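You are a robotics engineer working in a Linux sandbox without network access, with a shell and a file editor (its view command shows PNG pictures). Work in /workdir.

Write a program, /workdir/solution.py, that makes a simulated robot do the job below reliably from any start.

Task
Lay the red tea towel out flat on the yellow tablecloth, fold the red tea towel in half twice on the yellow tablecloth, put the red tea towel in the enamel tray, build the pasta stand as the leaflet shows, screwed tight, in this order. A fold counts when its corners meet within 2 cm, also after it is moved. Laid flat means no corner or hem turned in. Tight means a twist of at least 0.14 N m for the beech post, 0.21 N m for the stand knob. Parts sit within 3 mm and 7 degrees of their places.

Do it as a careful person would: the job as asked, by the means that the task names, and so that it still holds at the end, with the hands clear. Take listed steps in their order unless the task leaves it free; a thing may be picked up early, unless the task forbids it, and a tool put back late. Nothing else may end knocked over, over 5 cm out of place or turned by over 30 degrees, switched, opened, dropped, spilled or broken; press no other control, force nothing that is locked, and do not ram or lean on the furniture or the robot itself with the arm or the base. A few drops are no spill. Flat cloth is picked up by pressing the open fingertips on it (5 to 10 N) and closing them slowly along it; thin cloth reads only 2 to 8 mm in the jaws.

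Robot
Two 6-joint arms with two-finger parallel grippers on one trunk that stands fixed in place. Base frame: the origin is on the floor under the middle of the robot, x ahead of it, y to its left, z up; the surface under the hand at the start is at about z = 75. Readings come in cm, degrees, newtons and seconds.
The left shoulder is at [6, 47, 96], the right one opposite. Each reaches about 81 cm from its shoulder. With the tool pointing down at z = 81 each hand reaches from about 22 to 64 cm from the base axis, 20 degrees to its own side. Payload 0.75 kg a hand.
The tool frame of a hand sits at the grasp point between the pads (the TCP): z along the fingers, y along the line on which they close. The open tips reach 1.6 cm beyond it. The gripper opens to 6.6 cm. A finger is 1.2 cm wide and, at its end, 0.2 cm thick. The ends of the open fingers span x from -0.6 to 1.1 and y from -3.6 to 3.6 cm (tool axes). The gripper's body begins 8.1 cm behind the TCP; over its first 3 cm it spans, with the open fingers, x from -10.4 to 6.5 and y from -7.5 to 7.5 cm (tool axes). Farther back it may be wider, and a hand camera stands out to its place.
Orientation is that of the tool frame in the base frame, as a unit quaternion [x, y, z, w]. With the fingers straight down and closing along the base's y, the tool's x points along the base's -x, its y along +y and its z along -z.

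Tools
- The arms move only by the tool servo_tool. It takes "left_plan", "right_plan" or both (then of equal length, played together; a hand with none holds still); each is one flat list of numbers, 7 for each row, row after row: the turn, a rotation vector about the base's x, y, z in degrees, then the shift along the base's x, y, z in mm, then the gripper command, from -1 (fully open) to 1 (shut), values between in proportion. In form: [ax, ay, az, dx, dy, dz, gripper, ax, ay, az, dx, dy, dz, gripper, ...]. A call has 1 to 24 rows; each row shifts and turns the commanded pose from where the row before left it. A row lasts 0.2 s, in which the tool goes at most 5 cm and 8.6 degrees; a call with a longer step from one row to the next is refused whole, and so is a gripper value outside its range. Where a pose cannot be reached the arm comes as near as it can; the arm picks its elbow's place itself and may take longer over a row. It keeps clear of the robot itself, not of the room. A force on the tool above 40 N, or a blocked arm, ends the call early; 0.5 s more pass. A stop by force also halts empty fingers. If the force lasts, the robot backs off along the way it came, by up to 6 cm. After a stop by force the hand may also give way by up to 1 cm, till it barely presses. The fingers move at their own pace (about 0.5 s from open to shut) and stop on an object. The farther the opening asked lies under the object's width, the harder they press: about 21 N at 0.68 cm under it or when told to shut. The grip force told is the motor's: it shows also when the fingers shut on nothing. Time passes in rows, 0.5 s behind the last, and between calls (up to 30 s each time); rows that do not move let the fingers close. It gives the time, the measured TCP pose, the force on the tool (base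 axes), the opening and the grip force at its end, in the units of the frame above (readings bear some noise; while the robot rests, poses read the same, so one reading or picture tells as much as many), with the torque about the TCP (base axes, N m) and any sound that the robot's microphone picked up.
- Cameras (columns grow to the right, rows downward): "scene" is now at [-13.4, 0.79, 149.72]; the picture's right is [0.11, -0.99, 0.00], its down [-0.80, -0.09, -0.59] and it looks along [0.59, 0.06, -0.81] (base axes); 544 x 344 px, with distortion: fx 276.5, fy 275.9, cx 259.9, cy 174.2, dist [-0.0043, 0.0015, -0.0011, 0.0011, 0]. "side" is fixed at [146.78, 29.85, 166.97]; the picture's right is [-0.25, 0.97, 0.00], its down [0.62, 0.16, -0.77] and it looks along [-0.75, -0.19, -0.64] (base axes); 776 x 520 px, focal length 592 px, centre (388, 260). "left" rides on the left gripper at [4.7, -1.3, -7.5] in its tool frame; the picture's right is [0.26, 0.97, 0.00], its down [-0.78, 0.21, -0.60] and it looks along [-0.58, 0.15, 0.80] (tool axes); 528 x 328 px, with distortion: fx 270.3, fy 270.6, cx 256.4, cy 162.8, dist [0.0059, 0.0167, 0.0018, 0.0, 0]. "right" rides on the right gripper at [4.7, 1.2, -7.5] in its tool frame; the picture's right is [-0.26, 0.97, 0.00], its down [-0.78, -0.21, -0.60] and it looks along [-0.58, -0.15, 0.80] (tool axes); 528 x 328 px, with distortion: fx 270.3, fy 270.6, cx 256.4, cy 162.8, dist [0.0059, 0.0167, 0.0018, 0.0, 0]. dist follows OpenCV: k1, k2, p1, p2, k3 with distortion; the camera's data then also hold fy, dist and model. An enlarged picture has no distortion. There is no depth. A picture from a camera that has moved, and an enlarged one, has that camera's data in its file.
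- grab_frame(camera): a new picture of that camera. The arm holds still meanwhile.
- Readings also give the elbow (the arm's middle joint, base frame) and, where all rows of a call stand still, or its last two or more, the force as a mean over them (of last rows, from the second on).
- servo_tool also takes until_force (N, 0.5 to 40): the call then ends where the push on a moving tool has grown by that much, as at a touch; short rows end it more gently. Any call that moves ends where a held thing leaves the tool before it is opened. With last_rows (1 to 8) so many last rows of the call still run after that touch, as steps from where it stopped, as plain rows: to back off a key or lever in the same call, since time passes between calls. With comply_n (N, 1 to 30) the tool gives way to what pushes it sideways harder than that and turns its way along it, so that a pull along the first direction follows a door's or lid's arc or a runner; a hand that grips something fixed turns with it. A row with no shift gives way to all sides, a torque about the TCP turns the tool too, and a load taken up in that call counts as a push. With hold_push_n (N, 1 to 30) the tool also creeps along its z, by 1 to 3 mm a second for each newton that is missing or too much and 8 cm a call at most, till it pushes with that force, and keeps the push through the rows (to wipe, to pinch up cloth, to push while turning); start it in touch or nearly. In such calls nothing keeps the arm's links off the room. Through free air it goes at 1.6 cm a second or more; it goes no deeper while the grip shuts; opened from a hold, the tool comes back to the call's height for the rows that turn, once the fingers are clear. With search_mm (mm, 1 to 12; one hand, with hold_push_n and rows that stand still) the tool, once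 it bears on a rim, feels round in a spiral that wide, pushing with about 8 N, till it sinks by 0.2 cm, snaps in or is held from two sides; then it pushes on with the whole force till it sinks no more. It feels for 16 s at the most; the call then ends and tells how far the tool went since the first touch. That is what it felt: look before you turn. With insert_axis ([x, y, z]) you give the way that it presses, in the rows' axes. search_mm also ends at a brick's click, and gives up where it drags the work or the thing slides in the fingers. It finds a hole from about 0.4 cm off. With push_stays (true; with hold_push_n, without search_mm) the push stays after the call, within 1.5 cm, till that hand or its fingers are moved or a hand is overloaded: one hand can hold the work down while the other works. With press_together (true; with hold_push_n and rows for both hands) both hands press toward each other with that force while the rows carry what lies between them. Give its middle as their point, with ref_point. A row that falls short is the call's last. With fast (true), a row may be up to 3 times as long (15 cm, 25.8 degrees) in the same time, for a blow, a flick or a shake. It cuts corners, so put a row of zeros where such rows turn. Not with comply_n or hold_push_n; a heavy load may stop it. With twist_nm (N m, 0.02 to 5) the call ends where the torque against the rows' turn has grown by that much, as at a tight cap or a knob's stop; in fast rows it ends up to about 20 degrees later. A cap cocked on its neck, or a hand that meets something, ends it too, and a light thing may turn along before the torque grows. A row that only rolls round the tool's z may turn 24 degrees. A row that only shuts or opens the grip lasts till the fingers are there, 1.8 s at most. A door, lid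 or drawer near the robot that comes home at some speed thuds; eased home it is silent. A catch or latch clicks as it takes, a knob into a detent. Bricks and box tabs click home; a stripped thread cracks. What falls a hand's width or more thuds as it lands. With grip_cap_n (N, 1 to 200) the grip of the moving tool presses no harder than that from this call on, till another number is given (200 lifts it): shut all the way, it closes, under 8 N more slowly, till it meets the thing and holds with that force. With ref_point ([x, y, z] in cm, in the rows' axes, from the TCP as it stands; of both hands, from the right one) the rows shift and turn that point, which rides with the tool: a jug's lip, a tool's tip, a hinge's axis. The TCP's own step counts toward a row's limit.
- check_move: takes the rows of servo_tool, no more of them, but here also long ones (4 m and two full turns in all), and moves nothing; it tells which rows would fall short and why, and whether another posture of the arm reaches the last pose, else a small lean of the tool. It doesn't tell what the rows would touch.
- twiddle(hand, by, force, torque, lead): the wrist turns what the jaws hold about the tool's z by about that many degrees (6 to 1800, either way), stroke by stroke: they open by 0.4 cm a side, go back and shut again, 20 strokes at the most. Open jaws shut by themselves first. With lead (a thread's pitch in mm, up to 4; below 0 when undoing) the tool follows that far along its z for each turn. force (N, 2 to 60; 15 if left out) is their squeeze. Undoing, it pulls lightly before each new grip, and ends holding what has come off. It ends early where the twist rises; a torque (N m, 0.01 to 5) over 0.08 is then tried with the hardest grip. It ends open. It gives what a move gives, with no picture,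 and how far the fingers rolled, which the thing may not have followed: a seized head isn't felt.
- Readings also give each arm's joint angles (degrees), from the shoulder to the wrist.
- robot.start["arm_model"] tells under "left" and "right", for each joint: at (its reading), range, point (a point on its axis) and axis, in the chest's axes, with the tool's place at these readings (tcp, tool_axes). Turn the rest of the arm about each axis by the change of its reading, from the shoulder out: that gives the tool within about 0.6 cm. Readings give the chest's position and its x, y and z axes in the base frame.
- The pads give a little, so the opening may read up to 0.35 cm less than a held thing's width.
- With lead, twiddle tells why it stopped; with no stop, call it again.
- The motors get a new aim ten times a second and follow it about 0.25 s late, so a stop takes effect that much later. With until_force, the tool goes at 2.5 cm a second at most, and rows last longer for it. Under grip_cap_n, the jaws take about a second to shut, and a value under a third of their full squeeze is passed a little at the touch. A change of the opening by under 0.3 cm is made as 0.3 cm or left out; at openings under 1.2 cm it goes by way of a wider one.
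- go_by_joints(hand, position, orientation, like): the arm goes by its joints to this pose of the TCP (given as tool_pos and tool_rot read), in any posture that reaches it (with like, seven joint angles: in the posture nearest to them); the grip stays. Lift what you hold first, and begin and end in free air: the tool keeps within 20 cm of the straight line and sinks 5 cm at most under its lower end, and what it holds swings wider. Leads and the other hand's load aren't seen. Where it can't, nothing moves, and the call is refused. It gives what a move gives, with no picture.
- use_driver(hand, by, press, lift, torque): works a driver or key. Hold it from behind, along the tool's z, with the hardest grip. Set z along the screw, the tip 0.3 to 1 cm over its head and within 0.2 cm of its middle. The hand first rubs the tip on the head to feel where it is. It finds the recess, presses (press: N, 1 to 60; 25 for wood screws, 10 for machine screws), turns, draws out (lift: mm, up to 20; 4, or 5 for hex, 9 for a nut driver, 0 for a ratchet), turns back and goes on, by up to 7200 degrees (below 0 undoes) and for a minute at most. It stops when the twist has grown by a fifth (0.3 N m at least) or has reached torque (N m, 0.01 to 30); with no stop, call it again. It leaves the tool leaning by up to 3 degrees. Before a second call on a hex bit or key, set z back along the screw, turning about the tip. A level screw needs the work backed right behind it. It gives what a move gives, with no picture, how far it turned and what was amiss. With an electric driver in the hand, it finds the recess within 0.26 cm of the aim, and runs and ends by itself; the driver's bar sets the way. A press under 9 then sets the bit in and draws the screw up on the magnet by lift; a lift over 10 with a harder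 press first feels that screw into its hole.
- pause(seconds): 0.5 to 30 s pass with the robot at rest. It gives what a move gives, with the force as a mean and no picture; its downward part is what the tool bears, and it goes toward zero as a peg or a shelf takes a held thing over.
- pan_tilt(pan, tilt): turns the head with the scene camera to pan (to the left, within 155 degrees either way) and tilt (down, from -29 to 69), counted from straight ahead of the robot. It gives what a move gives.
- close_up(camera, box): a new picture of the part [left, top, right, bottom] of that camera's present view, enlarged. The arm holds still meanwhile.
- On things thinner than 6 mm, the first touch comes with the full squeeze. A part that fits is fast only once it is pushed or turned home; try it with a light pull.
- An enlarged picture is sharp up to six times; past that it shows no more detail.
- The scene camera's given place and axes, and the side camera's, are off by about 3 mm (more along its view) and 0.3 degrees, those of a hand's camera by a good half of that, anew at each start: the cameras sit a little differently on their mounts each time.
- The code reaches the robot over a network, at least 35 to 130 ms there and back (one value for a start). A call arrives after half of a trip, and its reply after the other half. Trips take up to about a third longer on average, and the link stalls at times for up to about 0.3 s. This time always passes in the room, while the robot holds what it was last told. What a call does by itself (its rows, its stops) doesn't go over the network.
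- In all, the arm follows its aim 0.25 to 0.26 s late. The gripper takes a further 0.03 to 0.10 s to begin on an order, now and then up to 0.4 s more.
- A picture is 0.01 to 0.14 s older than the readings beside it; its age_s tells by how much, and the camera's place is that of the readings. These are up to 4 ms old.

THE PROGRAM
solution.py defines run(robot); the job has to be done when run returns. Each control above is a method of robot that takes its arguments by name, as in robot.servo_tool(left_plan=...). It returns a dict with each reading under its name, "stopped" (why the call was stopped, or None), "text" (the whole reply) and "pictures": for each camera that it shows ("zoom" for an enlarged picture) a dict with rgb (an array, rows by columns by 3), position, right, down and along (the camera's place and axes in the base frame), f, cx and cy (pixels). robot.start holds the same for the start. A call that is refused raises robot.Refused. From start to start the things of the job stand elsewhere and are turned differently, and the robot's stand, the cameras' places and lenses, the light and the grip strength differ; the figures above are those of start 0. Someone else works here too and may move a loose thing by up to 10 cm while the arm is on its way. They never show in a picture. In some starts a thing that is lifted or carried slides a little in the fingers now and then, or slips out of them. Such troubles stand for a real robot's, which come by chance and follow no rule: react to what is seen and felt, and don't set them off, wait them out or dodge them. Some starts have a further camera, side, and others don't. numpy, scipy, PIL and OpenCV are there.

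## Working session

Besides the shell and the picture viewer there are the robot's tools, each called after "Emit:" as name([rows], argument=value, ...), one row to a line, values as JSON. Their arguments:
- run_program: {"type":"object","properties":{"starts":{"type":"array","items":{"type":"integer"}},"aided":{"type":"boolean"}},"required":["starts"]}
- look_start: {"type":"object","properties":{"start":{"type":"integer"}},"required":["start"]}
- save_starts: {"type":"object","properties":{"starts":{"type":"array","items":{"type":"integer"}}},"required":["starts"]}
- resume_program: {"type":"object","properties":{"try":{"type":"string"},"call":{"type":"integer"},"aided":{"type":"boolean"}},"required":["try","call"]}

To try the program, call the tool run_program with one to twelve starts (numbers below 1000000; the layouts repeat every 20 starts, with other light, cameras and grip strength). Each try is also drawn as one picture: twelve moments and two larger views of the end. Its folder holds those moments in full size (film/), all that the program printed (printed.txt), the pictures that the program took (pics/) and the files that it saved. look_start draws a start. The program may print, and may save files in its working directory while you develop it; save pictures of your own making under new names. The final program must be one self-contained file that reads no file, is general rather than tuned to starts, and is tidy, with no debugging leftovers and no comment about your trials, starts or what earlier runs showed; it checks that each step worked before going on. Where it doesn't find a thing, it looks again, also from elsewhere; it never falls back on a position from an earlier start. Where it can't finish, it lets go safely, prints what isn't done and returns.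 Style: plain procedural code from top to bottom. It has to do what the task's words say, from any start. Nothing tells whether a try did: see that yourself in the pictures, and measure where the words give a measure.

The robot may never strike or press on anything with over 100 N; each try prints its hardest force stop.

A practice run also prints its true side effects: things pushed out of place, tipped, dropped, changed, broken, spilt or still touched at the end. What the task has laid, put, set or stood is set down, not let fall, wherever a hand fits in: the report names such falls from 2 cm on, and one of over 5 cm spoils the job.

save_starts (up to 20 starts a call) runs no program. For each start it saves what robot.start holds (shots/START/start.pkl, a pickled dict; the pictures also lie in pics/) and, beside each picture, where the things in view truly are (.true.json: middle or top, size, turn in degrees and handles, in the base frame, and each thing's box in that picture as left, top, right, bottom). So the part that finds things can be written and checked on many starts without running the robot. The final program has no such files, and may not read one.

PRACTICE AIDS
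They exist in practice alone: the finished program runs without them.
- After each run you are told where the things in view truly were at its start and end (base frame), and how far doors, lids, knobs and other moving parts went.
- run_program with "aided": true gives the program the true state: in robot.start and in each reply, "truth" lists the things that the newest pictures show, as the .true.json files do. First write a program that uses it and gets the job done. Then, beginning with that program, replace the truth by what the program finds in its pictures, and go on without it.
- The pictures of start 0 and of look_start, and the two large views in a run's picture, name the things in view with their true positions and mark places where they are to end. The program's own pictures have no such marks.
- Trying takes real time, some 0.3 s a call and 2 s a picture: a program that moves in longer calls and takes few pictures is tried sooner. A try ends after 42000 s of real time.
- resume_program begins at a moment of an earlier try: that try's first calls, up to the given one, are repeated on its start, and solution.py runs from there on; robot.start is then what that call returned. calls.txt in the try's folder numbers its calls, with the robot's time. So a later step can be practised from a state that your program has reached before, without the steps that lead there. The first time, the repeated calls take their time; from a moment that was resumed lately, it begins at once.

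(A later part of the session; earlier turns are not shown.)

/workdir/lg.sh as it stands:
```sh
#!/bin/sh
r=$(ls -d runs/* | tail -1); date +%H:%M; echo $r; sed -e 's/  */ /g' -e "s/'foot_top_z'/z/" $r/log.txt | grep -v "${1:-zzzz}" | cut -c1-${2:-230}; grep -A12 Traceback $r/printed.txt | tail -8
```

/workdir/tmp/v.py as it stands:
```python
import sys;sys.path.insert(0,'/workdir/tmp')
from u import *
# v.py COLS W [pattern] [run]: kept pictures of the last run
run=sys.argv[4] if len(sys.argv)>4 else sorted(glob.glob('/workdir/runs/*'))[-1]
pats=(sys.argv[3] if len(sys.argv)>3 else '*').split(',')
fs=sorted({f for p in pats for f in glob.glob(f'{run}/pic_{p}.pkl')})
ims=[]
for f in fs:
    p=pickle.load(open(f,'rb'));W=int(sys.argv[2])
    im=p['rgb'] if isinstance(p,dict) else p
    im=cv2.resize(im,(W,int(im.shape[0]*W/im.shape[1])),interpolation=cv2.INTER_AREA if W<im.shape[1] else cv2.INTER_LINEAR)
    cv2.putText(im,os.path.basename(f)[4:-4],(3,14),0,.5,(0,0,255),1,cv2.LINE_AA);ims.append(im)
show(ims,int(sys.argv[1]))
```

```bash
cd /workdir && ./lg.sh ' reg ' 200 | sed -e 's/true //' -e "s/'//g"; python3 tmp/v.py 4 330 '*g_*,*hub*'
```

```text
10:31
runs/044_start0
[139#100 50] roll 304.72 303.92 [0.24, 0.21, 0.04] [ 1.1 -0.1 11. ] [43.59 20.45 96.44] [-1.04 -0.98 0. ] 2.09
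[139#101 51] beech post [43.4 20.55 89.5 ] {yaw: -105.0, tilt: 0, z: [77.6, 101.3]}
[139#101 51] marble foot [43.4 20.55 76.7 ] {yaw: -80.0, tilt: 0, z: [75.0, 78.4]}
[143#103 56] roll -319.83 -318.84 [0.06, 0.12, -0.04] [-0.3 0.8 1.6] [43.48 20.3 96.35] [-0.6 -1.24 0. ] 3.67
[143#104 57] stand [43.35 20.55 75. ] [0.01 0.06 0. ] 0.79
[151#108 70] roll 319.26 318.65 [-0.18, -0.04, 0.04] [-2.4 1.4 5.2] [43.01 20.53 95.84] [-0.31 -0.2 0. ] 2.05
[151#109 71] beech post [43.1 20.45 89.4 ] {yaw: -63.0, tilt: 0, z: [77.5, 101.2]}
[151#109 71] marble foot [43.1 20.55 76.7 ] {yaw: -84.0, tilt: 0, z: [75.0, 78.5]}
[156#111 77] roll -320.07 -319.81 [0.01, 0.05, -0.04] [ 1.6 -0.4 1.3] [43.19 20.61 95.54] [-0.26 -0.29 0. ] 3.67
[156#112 78] stand [43.05 20.53 75. ] [-0.3 -0.02 0. ] 0.78
[165#118 95] roll 319.99 319.08 [0.01, 0.02, 0.03] [-1.7 2.3 1.6] [42.96 20.53 96.03] [-0.71 0.25 0. ] 2.05
[165#119 96] beech post [43.1 20.55 89.3 ] {yaw: -23.0, tilt: 0, z: [77.4, 101.1]}
[165#119 96] marble foot [43. 20.65 76.7 ] {yaw: -86.0, tilt: 0, z: [75.0, 78.5]}
[170#121 102] roll -319.65 -319.12 [0.04, 0.08, 0.0] [ 1.8 -1.3 1.4] [42.97 20.35 95.99] [-0.13 0.26 0. ] 3.67
[170#122 103] stand [42.99 20.62 75. ] [-0.06 0.09 0. ] 0.83
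[181#128 121] roll 308.34 307.5 [0.11, 0.2, 0.02] [-0.5 -0.6 11.3] [42.76 20.57 95.8 ] [-0.09 -0.18 0. ] 2.09
[181#129 122] beech post [42.9 20.55 89.1 ] {yaw: 29.0, tilt: 0, z: [77.3, 101.0]}
[181#129 122] marble foot [42.9 20.55 76.7 ] {yaw: -87.0, tilt: 0, z: [75.0, 78.4]}
[185#131 128] roll -249.38 -248.38 [0.07, 0.1, -0.04] [-2.1 1.5 0.6] [42.71 20.65 95.62] [-0.15 -0.62 0. ] 3.67
[185#132 129] stand [42.81 20.66 75. ] [-0.18 0.05 0. ] 0.8
[197#138 152] roll 150 149.23 [0.09, 0.03, 0.07] [ 0.4 -3.6 2.6] [42.65 20.5 95.82] [-0.25 -0.32 0. ] 2.09
[197#139 153] beech post [42.6 20.65 89.1 ] {yaw: -121.0, tilt: 1, z: [77.3, 101.0]}
[197#139 153] marble foot [42.5 20.55 76.8 ] {yaw: -91.0, tilt: 1, z: [75.0, 78.6]}
[201#141 158] roll -151.26 -150.63 [-0.05, -0.04, -0.03] [-3.5 2.6 -0.7] [42.77 20.76 95.79] [-0.3 -0.47 0. ] 3.67
[201#142 159] stand [42.48 20.62 75. ] [-0.33 -0.05 0. ] 0.7
[208#147 172] stopped: servo_tool stopped in row 8 (left hand): the torque grew by the amount asked; the commanded pose is now the measured one
[208#147 172] roll 150 46.45 [0.1, 0.2, -0.09] [ 3.4 -1. 1.1] [42.42 20.6 96. ] [0.25 0.3 0. ] 2.05
[208#148 173] beech post [42.3 20.55 89.1 ] {yaw: -170.0, tilt: 0, z: [77.2, 100.9]}
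[208#148 173] marble foot [42.3 20.55 76.7 ] {yaw: -94.0, tilt: 0, z: [75.0, 78.4]}
[209#150 175] stand [42.32 20.59 75. ] [-0.16 -0.02 0. ] 0.87
[215#154 185] roll 6 5.11 [0.07, -0.03, 0.21] [ 1.8 -0.2 0.4] [42.59 20.68 96.08] [-0.03 -0.32 0. ] 2.05
[215#155 185] beech post [42.3 20.55 89.1 ] {yaw: -176.0, tilt: 0, z: [77.2, 100.9]}
[215#155 185] marble foot [42.3 20.55 76.7 ] {yaw: -97.0, tilt: 0, z: [75.0, 78.4]}
[216#156 189] roll 6 6.68 [-0.08, -0.21, 0.06] [-2.8 1.5 -2.8] [42.58 20.71 96.08] [ 0.03 -0.47 0. ] 2.05
[216#157 190] beech post [42.3 20.65 89.1 ] {yaw: 178.0, tilt: 0, z: [77.2, 100.9]}
[216#157 190] marble foot [42.3 20.65 76.7 ] {yaw: -102.0, tilt: 0, z: [75.0, 78.4]}
[218#158 194] roll 6 5.75 [0.0, -0.09, 0.13] [-4.1 2.4 -3. ] [42.59 20.73 96.09] [ 0.1 -0.51 0. ] 2.05
[218#159 195] beech post [42.3 20.75 89.1 ] {yaw: 172.0, tilt: 0, z: [77.2, 100.9]}
[218#159 195] marble foot [42.3 20.75 76.7 ] {yaw: -107.0, tilt: 0, z: [75.0, 78.4]}
[219#160 199] roll 6 6.62 [-0.03, -0.09, 0.02] [-2.9 1.9 -4.8] [42.54 20.74 96.09] [ 0.07 -0.59 0. ] 2.05
[219#161 199] beech post [42.2 20.75 89.1 ] {yaw: 166.0, tilt: 0, z: [77.2, 100.9]}
[219#161 199] marble foot [42.2 20.75 76.7 ] {yaw: -114.0, tilt: 0, z: [75.0, 78.4]}
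[221#162 203] roll 6 5.89 [-0.08, -0.23, 0.0] [-4.3 2.7 -5.2] [42.5 20.77 96.09] [-0.01 -0.74 0. ] 2.05
[221#163 204] beech post [42.2 20.85 89.1 ] {yaw: 160.0, tilt: 0, z: [77.2, 100.9]}
[221#163 204] marble foot [42.2 20.85 76.7 ] {yaw: -120.0, tilt: 0, z: [75.0, 78.4]}
[222#164 207] roll 6 6.15 [0.02, -0.13, 0.06] [-0.8 2.2 -2.3] [42.58 20.88 96.11] [ 0.2 -0.85 0. ] 2.05
[222#165 208] beech post [42.3 20.95 89.1 ] {yaw: 154.0, tilt: 0, z: [77.2, 100.9]}
[222#165 208] marble foot [42.3 20.95 76.7 ] {yaw: -126.0, tilt: 0, z: [75.0, 78.4]}
[224#166 210] checkpoint post
[234#171 223] spot hub [34.65 5.56 75.9 ] [-0.29 0.22 0. ] [0. 0. 2.1] 0.34
[242#177 234] take hub [ 0. -0.02 0.08] [-0.11 0.11 -0.07] [-1. 3. 1.6]
[243#178 236] 6.26
[262#191 284] gauge hub [ 0.02 0.02 24.54] [0.07 0.06 0.29] 0.46
[267#192 293] down left [42.1 20.4 97.7] t-0.15 o5.54 F[ 0.7 2.4 12.1]
[267#195 296] gauge hub [-0.47 -0.11 23.08] [-0.45 -0.08 0.42] 0.17
[267#195 296] walnut hub [ 42.3 20.65 100.6 ] {yaw: -6.0, tilt: 20, z: [98.2, 103.0]}
[270#198 305] walnut hub [ 42.6 20.65 103.9 ] {yaw: 0.0, tilt: 6, z: [102.4, 105.5]}
[270#198 305] beech post [42.4 20.95 93.9 ] {yaw: 153.0, tilt: 2, z: [82.0, 105.8]}
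[270#198 305] checkpoint hub
```

```bash
cd /workdir && ls src runs | tail -80 && wc -l src/*.py
```

```text
006_start3
007_start3
008_start0
009_start2
009_start3
009_start6
009_start7
009_start9
010_start2
011_start0
012_start0
013_start0
014_start0
015_start0
016_start0
017_start0
018_start0
019_start0
020_start0
021_start0
022_start0
023_start0
024_start0
025_start0
026_start0
027_start0
028_start0
029_start0
030_start0
031_start0
032_start0
033_start0
034_start0
035_start0
036_start0
037_start0
038_start0
039_start0
040_start0
041_start0
042_start0
043_start0
044_start0

src:
_e.py
cloth.py
core.py
dev.py
e1.py
e10.py
e11.py
e12.py
e13.py
e14.py
e15.py
e16.py
e17.py
e18.py
e19.py
e2.py
e20.py
e3.py
e4.py
e5.py
e6.py
e7.py
e8.py
e9.py
exp1.py
exp2.py
parts.py
s1.py
s2.py
s3.py
s4.py
stand.py
towel.py
vision.py
x.py
    43 src/_e.py
    98 src/cloth.py
   371 src/core.py
    42 src/dev.py
    34 src/e1.py
    30 src/e10.py
    36 src/e11.py
    31 src/e12.py
    25 src/e13.py
    21 src/e14.py
    37 src/e15.py
    42 src/e16.py
    22 src/e17.py
    49 src/e18.py
    43 src/e19.py
    28 src/e2.py
    27 src/e20.py
    33 src/e3.py
    40 src/e4.py
    71 src/e5.py
    56 src/e6.py
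    24 src/e7.py
    23 src/e8.py
    25 src/e9.py
    35 src/exp1.py
    26 src/exp2.py
   213 src/parts.py
    13 src/s1.py
     8 src/s2.py
    27 src/s3.py
     8 src/s4.py
   269 src/stand.py
   147 src/towel.py
   355 src/vision.py
    35 src/x.py
  2387 total
```

```bash
cd /workdir && cat src/core.py
```

```text
import cv2
import numpy as np
from scipy import fft
from scipy.optimize import least_squares
from scipy.spatial import ConvexHull
from scipy.spatial.transform import Rotation

# Lengths are in cm and angles in degrees, in the base frame as the scene camera sees it.
HANDS = ("left", "right")
JOINTS = [0, 1, 3, 4, 5, 6]
UP = np.array([0.0, 0.0, 1.0])
ORIGIN = np.zeros(3)
LEVEL = np.eye(3)
TABLE = 75.0
OPEN = 6.6
TIP = 1.6
REACH = 59.5  # from the shoulder to the wrist
PLAY = np.array([0.12, 1.05, 0.33, 0.1, 0.12, 0.12])  # how far each joint trails its aim by friction

S = {}  # what is known of the robot and the things


class Failed(Exception):
    """A step could not be done."""


# ---------------------------------------------------------------- geometry

def vec(*a):
    return np.array(a, float)


def unit(v):
    v = np.asarray(v, float)
    return v / (np.linalg.norm(v, axis=-1, keepdims=True) + 1e-12)


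def norm(v):
    return float(np.linalg.norm(v))


def rot(v):
    """Rotation matrix of a rotation vector."""
    return cv2.Rodrigues(np.radians(np.asarray(v, float)))[0]


def rotvec(R):
    return Rotation.from_matrix(R).as_rotvec(degrees=True)


def turn_onto(a, b):
    """The smallest rotation that takes the direction a to b."""
    normal = np.cross(unit(a), unit(b))
    return rot(unit(normal) * angle(a, b))


def angle(a, b):
    return float(np.degrees(np.arccos(np.clip(unit(a) @ unit(b), -1, 1))))


def heading(yaw):
    return vec(np.cos(np.radians(yaw)), np.sin(np.radians(yaw)), 0)


def bearing(v):
    return float(np.degrees(np.arctan2(v[1], v[0])))


def wrap(a, period=360):
    return (a + period / 2) % period - period / 2


def at_height(p, z):
    return vec(p[0], p[1], z)


def apart(a, b):
    """Level distance."""
    return float(np.hypot(a[0] - b[0], a[1] - b[1]))


def tool(yaw, lean=0.0):
    """Fingers down, the hand camera looking toward yaw, the fingers leaning that way by lean."""
    return rot(yaw * UP) @ rot((0, -lean, 0)) @ np.diag([-1.0, 1.0, -1.0])


# ---------------------------------------------------------------- arm model

def forward(hand, q):
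    """Tool position, tool axes and Jacobian at the joint angles q, as the motors tell them."""
    m = S["model"][hand]
    R, t = LEVEL, ORIGIN
    axes, points = [], []
    for a, c, d in zip(m["axis"], m["point"], q - m["at"]):
        axes.append(R @ a)
        points.append(R @ c + t)
        turn = rot(a * d)
        R, t = R @ turn, t + R @ (c - turn @ c)
    p, axes = R @ m["tcp"] + t, np.array(axes)
    return p, R @ m["axes"], np.vstack([np.radians(np.cross(axes, p - np.array(points))).T, axes.T])


def actual(hand, q, errors=None):
    """The same for the real arm: errors holds its joint offsets, its base's shift and tilt, and its sag."""
    e = S["errors"][hand] if errors is None else errors
    upper, fore, wrist = np.sin(np.radians([q[1] + 11, q[1] + q[2], q[1] + q[2] + q[4]]))
    p, R, J = forward(hand, q + e[:6] + vec(0, e[11] * (upper + fore - 1.4) / 2, e[12] * (fore - 1), 0, e[13] * wrist, 0))
    tilt = rot((e[9], e[10], 0))
    return tilt @ (p - shoulder(hand)) + shoulder(hand) + e[6:9], tilt @ R, J


def shoulder(hand):
    return S["model"][hand]["point"][1]


def inverse(hand, p, R, q, model=actual, stiff=0.3):
    """Joint angles near q for a tool pose, and whether they reach it."""
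    low, high = S["model"][hand]["range"].T
    weight = vec(1, 1, 1, stiff, stiff, stiff)
    q = np.array(q, float)
    for _ in range(40):
        p0, R0, J = model(hand, q)
        e = np.r_[p - p0, rotvec(R @ R0.T)] * weight
        if norm(e) < 0.002:
            break
        J = J * weight[:, None]
        step = np.linalg.solve(J.T @ J + 1e-4 * np.eye(6), J.T @ e)
        q = np.clip(q + step * min(1, 20 / (abs(step).max() + 1e-9)), low + 3, high - 3)
    return q, norm(e) < 0.05


def posture(hand, p, R):
    """Joint angles with the elbow up and the wrist bent down for a tool pose, or None."""
    m = S["model"][hand]
    way = bearing(p - 20 * R[:, 2] - shoulder(hand))
    base = m["at"][0] + wrap(way - bearing(m["point"][4] - shoulder(hand))) * np.sign(m["axis"][0][2])
    seeds = [vec(base, 25, 70, 0, 70, roll) for roll in range(-150, 151, 30)]
    q, reached = inverse(hand, p, R, min(seeds, key=lambda s: norm(rotvec(forward(hand, s)[1] @ R.T))))
    return q if reached and q[2] > 18 and q[4] > 12 and abs(q[3]) < 110 else None


def setup(robot):
    start = robot.start
    S.clear()
    S.update(robot=robot, model={}, errors={}, mount={}, lens={}, q={}, slack={}, grip={}, opening={}, force={}, sights={}, held={})
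    origin, axes = vec(*start["chest position"]), np.array(start["chest axes"], float).T
    for hand in HANDS:
        m = start["arm_model"][hand]
        S["model"][hand] = dict(
            at=vec(*m["at"])[JOINTS], range=np.array(m["range"])[JOINTS],
            point=np.array(m["point"])[JOINTS] @ axes.T + origin, axis=unit(np.array(m["axis"])[JOINTS] @ axes.T),
            tcp=axes @ m["tcp"] + origin, axes=Rotation.from_matrix(axes @ np.array(m["tool_axes"]).T).as_matrix())
        S["errors"][hand], S["slack"][hand], S["sights"][hand] = np.zeros(14), np.zeros(6), []
        S["grip"][hand] = start[hand + "_opening"]
    note(start)
    S["aim"] = {hand: forward(hand, S["q"][hand])[1] for hand in HANDS}


def note(reply):
    """Keeps the readings of a reply; the joint angles are sharpened by the finer tool readings."""
    for hand in HANDS:
        if hand + "_tool_pos" in reply:
            q = vec(*reply[hand + "_joint angles"])[JOINTS]
            p, R, J = forward(hand, q)
            e = np.r_[reply[hand + "_tool_pos"] - p, rotvec(Rotation.from_quat(reply[hand + "_tool_rot"]).as_matrix() @ R.T)]
            weight = vec(5, 5, 5, 1, 1, 1)
            J = J * weight[:, None]
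            S["q"][hand] = q + np.linalg.solve(J.T @ J + np.eye(6), J.T @ (e * weight))
            S["opening"][hand] = reply[hand + "_opening"]
            S["force"][hand] = vec(*reply.get(hand + "_mean force", reply[hand + "_contact_force"]))
            S["reply"] = reply
    return reply


def track(reply, args):
    """Follows how the tools are told to stand; a stop sets the aim of both arms to where they are."""
    for hand in HANDS:
        for turn in np.reshape(args.get(hand + "_plan", []), (-1, 7))[:, :3]:
            S["aim"][hand] = rot(turn) @ S["aim"][hand]
        if reply.get("stopped"):
            S["aim"][hand], S["slack"][hand] = forward(hand, S["q"][hand])[1], np.zeros(6)
    return reply


def call(name, **args):
    return track(note(getattr(S["robot"], name)(**args)), args)


def pose(hand):
    return actual(hand, S["q"][hand])[:2]


# ---------------------------------------------------------------- moving

def row(a, b, opening, share=1.0):
    """A row of servo_tool that goes that share of the way from the aim a to the aim b."""
    turn, shift = rotvec(b[1] @ a[1].T), 10 * (b[0] - a[0])
    return [float(v) for v in (*turn * share, *shift * share, np.clip(1 - 2 * opening / OPEN, -1, 1))]


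def still(openings):
    """Rows in which only the fingers move."""
    return sum((row((ORIGIN, LEVEL), (ORIGIN, LEVEL), opening) for opening in openings), [])


def follow(ways, openings=None, rest=1, free=True, **options):
    """Takes the arms along ways, {hand: [joint angles, ...]}, in step, leading each joint by its friction.

    With free false, what an arm falls short of its way is remembered as the push that it keeps up.
    """
    S["grip"].update(openings or {})
    targets, plans, size = {}, {hand: [] for hand in ways}, 3 if options.get("fast") else 1
    for hand, way in ways.items():
        q, slack = S["q"][hand], S["slack"][hand]
        targets[hand] = [q + slack]
        for k, step in enumerate(way):
            slack = np.clip(np.clip(slack, -PLAY, PLAY) + PLAY * (step - q) / 0.03, -PLAY, PLAY)
            targets[hand] += [q + slack] * (k == 0) + [step + slack]
            q = step
    aims = {hand: [forward(hand, q) for q in qs] for hand, qs in targets.items()}
    if all(abs(qs[1] - qs[0]).max() < 0.5 for qs in targets.values()):
        aims = {hand: poses[:1] + poses[2:] for hand, poses in aims.items()}
    for k in range(1, min(map(len, aims.values()))):
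        whole = [row(poses[k - 1], poses[k], 0) for poses in aims.values()]
        n = int(max(max(norm(r[:3]) / 8.4, norm(r[3:6]) / 49) for r in whole) / size) + 1
        for hand, poses in aims.items():
            plans[hand] += row(poses[k - 1], poses[k], S["grip"][hand], 1 / n) * n
    plans = {hand + "_plan": rows + still([S["grip"][hand]] * rest) for hand, rows in plans.items()}
    for first in range(0, min(map(len, plans.values())), 24 * 7):
        reply = call("servo_tool", **{name: rows[first:first + 24 * 7] for name, rows in plans.items()}, **options)
        if reply["stopped"]:
            break
    for hand in ways:
        slack = targets[hand][-1] - S["q"][hand]
        S["slack"][hand] = np.zeros(6) if reply["stopped"] else np.clip(slack, -PLAY, PLAY) if free else slack
    return reply


def lines(paths, step=3.0):
    """Joint angles along straight lines from where the tools are through their poses, {hand: [(p, R), ...]}, in step."""
    paths = {hand: [pose(hand), *poses] for hand, poses in paths.items()}
    ways = {hand: [S["q"][hand]] for hand in paths}
    for leg in range(1, min(map(len, paths.values()))):
        legs = {hand: (*path[leg - 1], path[leg][0] - path[leg - 1][0], rotvec(path[leg][1] @ path[leg - 1][1].T)) for hand, path in paths.items()}
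        n = int(max(max(norm(by) / step, norm(turn) / min(max(7.5, 1.6 * step), 4 * step)) for _, _, by, turn in legs.values())) + 1
        for hand, (p, R, by, turn) in legs.items():
            for k in range(1, n + 1):
                q, reached = inverse(hand, p + by * k / n, rot(turn * k / n) @ R, ways[hand][-1])
                if not reached and norm(actual(hand, q)[0] - p - by * k / n) > 0.7:
                    raise Failed(f"the {hand} arm does not reach {np.round(p + by).tolist()}")
                ways[hand].append(q)
    return {hand: way[1:] for hand, way in ways.items()}


def carry(paths, step=2.5, least=0.08, **options):
    """Takes what the hands hold along their paths, and tells whether they still hold it."""
    ways = lines(paths, step)
    for _ in range(4):
        stopped = follow(ways, **options)["stopped"]
        if not stopped or min(S["opening"][hand] for hand in ways) < least:
            break
        done = int(np.argmin(sum(np.linalg.norm(np.array(way) - S["q"][hand], axis=1) for hand, way in ways.items())))
        ways = {hand: way[min(done + 1, len(way) - 1):] for hand, way in ways.items()}
    return min(S["opening"][hand] for hand in ways) >= least


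def straight(hand, poses, step=3.0):
    return lines({hand: poses}, step)[hand]


def move(hand, p, R=None, step=3.0, opening=None, **options):
    R = pose(hand)[1] if R is None else R
    return follow({hand: straight(hand, [(np.array(p, float), R)], step)}, None if opening is None else {hand: opening}, **options)


def shift(hand, by, **options):
    return move(hand, pose(hand)[0] + by, **options)


def drawn_in(hand, p, R):
    """The point p, drawn level toward the shoulder as far as it takes to reach it."""
    arm = p - 20 * R[:, 2] - shoulder(hand)
    room = np.sqrt(REACH ** 2 - arm[2] ** 2)
    return p - at_height(arm, 0) * max(0, 1 - room / apart(arm, ORIGIN))


def column(hand, q, height, step):
    """Joint angles that take the tool straight up from where it is at q to height."""
    p, R, _ = actual(hand, q)
    way = [q]
    for z in np.linspace(p[2], height, int(max(height - p[2], 0) / step + 0.9) + 1)[1:]:
        way.append(inverse(hand, drawn_in(hand, at_height(p, z), R), R, way[-1])[0])
    return way


def route(hand, p, R, height, step):
    """Joint angles that take the tool up to height, across by the joints, and down to the pose."""
    goal = posture(hand, np.array(p, float), R)
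    if goal is None:
        raise Failed(f"the {hand} arm does not reach {np.round(p).tolist()}")
    way, down = column(hand, S["q"][hand], height, step), column(hand, goal, height, step)[::-1]
    q0, a, b = way[-1], actual(hand, way[-1])[0], actual(hand, down[0])[0]
    n = int(max(1.2 * norm(b - a) / step, abs(down[0] - q0).max() / (2 * step))) + 1
    for k in range(1, n + 1):
        q = q0 + (down[0] - q0) * k / n
        here, axes, _ = actual(hand, q)
        way.append(inverse(hand, at_height(here, max(here[2], a[2] + (b[2] - a[2]) * k / n)), axes, q)[0])
    return way[1:] + down[1:]


def together(ways, openings=None, **options):
    """Follows ways of unequal length."""
    n = max(map(len, ways.values()))
    return follow({hand: way + way[-1:] * (n - len(way)) for hand, way in ways.items()}, openings, **options)


def travel(goals, height=0.0, step=4.5, opening=None, **options):
    """Takes the tools through free air, at height or above, to their poses, {hand: (p, R)}."""
    openings = None if opening is None else dict.fromkeys(goals, opening)
    return together({hand: route(hand, p, R, height, step) for hand, (p, R) in goals.items()}, openings, **options)


def rise(hands, height, step=4.0, **options):
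    return together({hand: column(hand, S["q"][hand], height, step) for hand in hands}, **options)


def settle(hand, p, R, within=0.06, point=ORIGIN, tries=6):
    """Brings the tool, and most exactly its point (tool axes), to the pose against the joints' friction."""
    for _ in range(tries):
        here, axes, J = actual(hand, S["q"][hand])
        off, turned = p + R @ point - here - axes @ point, rotvec(R @ axes.T)
        if norm(off) < within and norm(turned) < 0.35 + 3 * within:
            return True
        if norm(off) > 0.6 or norm(turned) > 1.5:
            move(hand, p, R, step=0.8)
            continue
        J = np.vstack([J[:3] + np.radians(np.cross(J[3:].T, axes @ point)).T, 0.09 * J[3:]])
        wanted, best = np.r_[off, 0.09 * turned], None
        for choice in range(1, 64):
            used = np.array([choice >> j & 1 for j in range(6)], bool)
            step = np.zeros(6)
            step[used] = np.linalg.lstsq(J[:, used], wanted, rcond=None)[0]
            jumps = np.maximum(0.14 - abs(step), 0) * used * np.linalg.norm(J, axis=0)
            cost = norm(J @ step - wanted) ** 2 + jumps @ jumps + 1e-4 * used.sum()
            if best is None or cost < best[0]:
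                best = cost, step
        follow({hand: [S["q"][hand] + best[1]]})
    return False


def reach(goals, within=0.4, step=3.0, **options):
    """Moves straight to the poses, {hand: (p, R)}, and moves on if the soft joints leave a tool short of its pose."""
    for _ in range(3):
        reply = follow(lines({hand: [goal] for hand, goal in goals.items()}, step), **options)
        goals = {hand: goal for hand, goal in goals.items() if norm(pose(hand)[0] - goal[0]) > within}
        if reply["stopped"] or not goals:
            break
    return reply


def pushed(hand, way):
    """Notes that the joints are loaded by a push of the tool along way."""
    torque = actual(hand, S["q"][hand])[2][:3].T @ unit(way)
    S["slack"][hand] = PLAY * np.clip(torque / 0.1, -1, 1)


def grip(hand, opening, **options):
    """Moves only the fingers, and returns the opening that they reach."""
    S["grip"][hand] = opening
    call("servo_tool", **{hand + "_plan": still([opening] * 2)}, **options)
    return S["opening"][hand]
```

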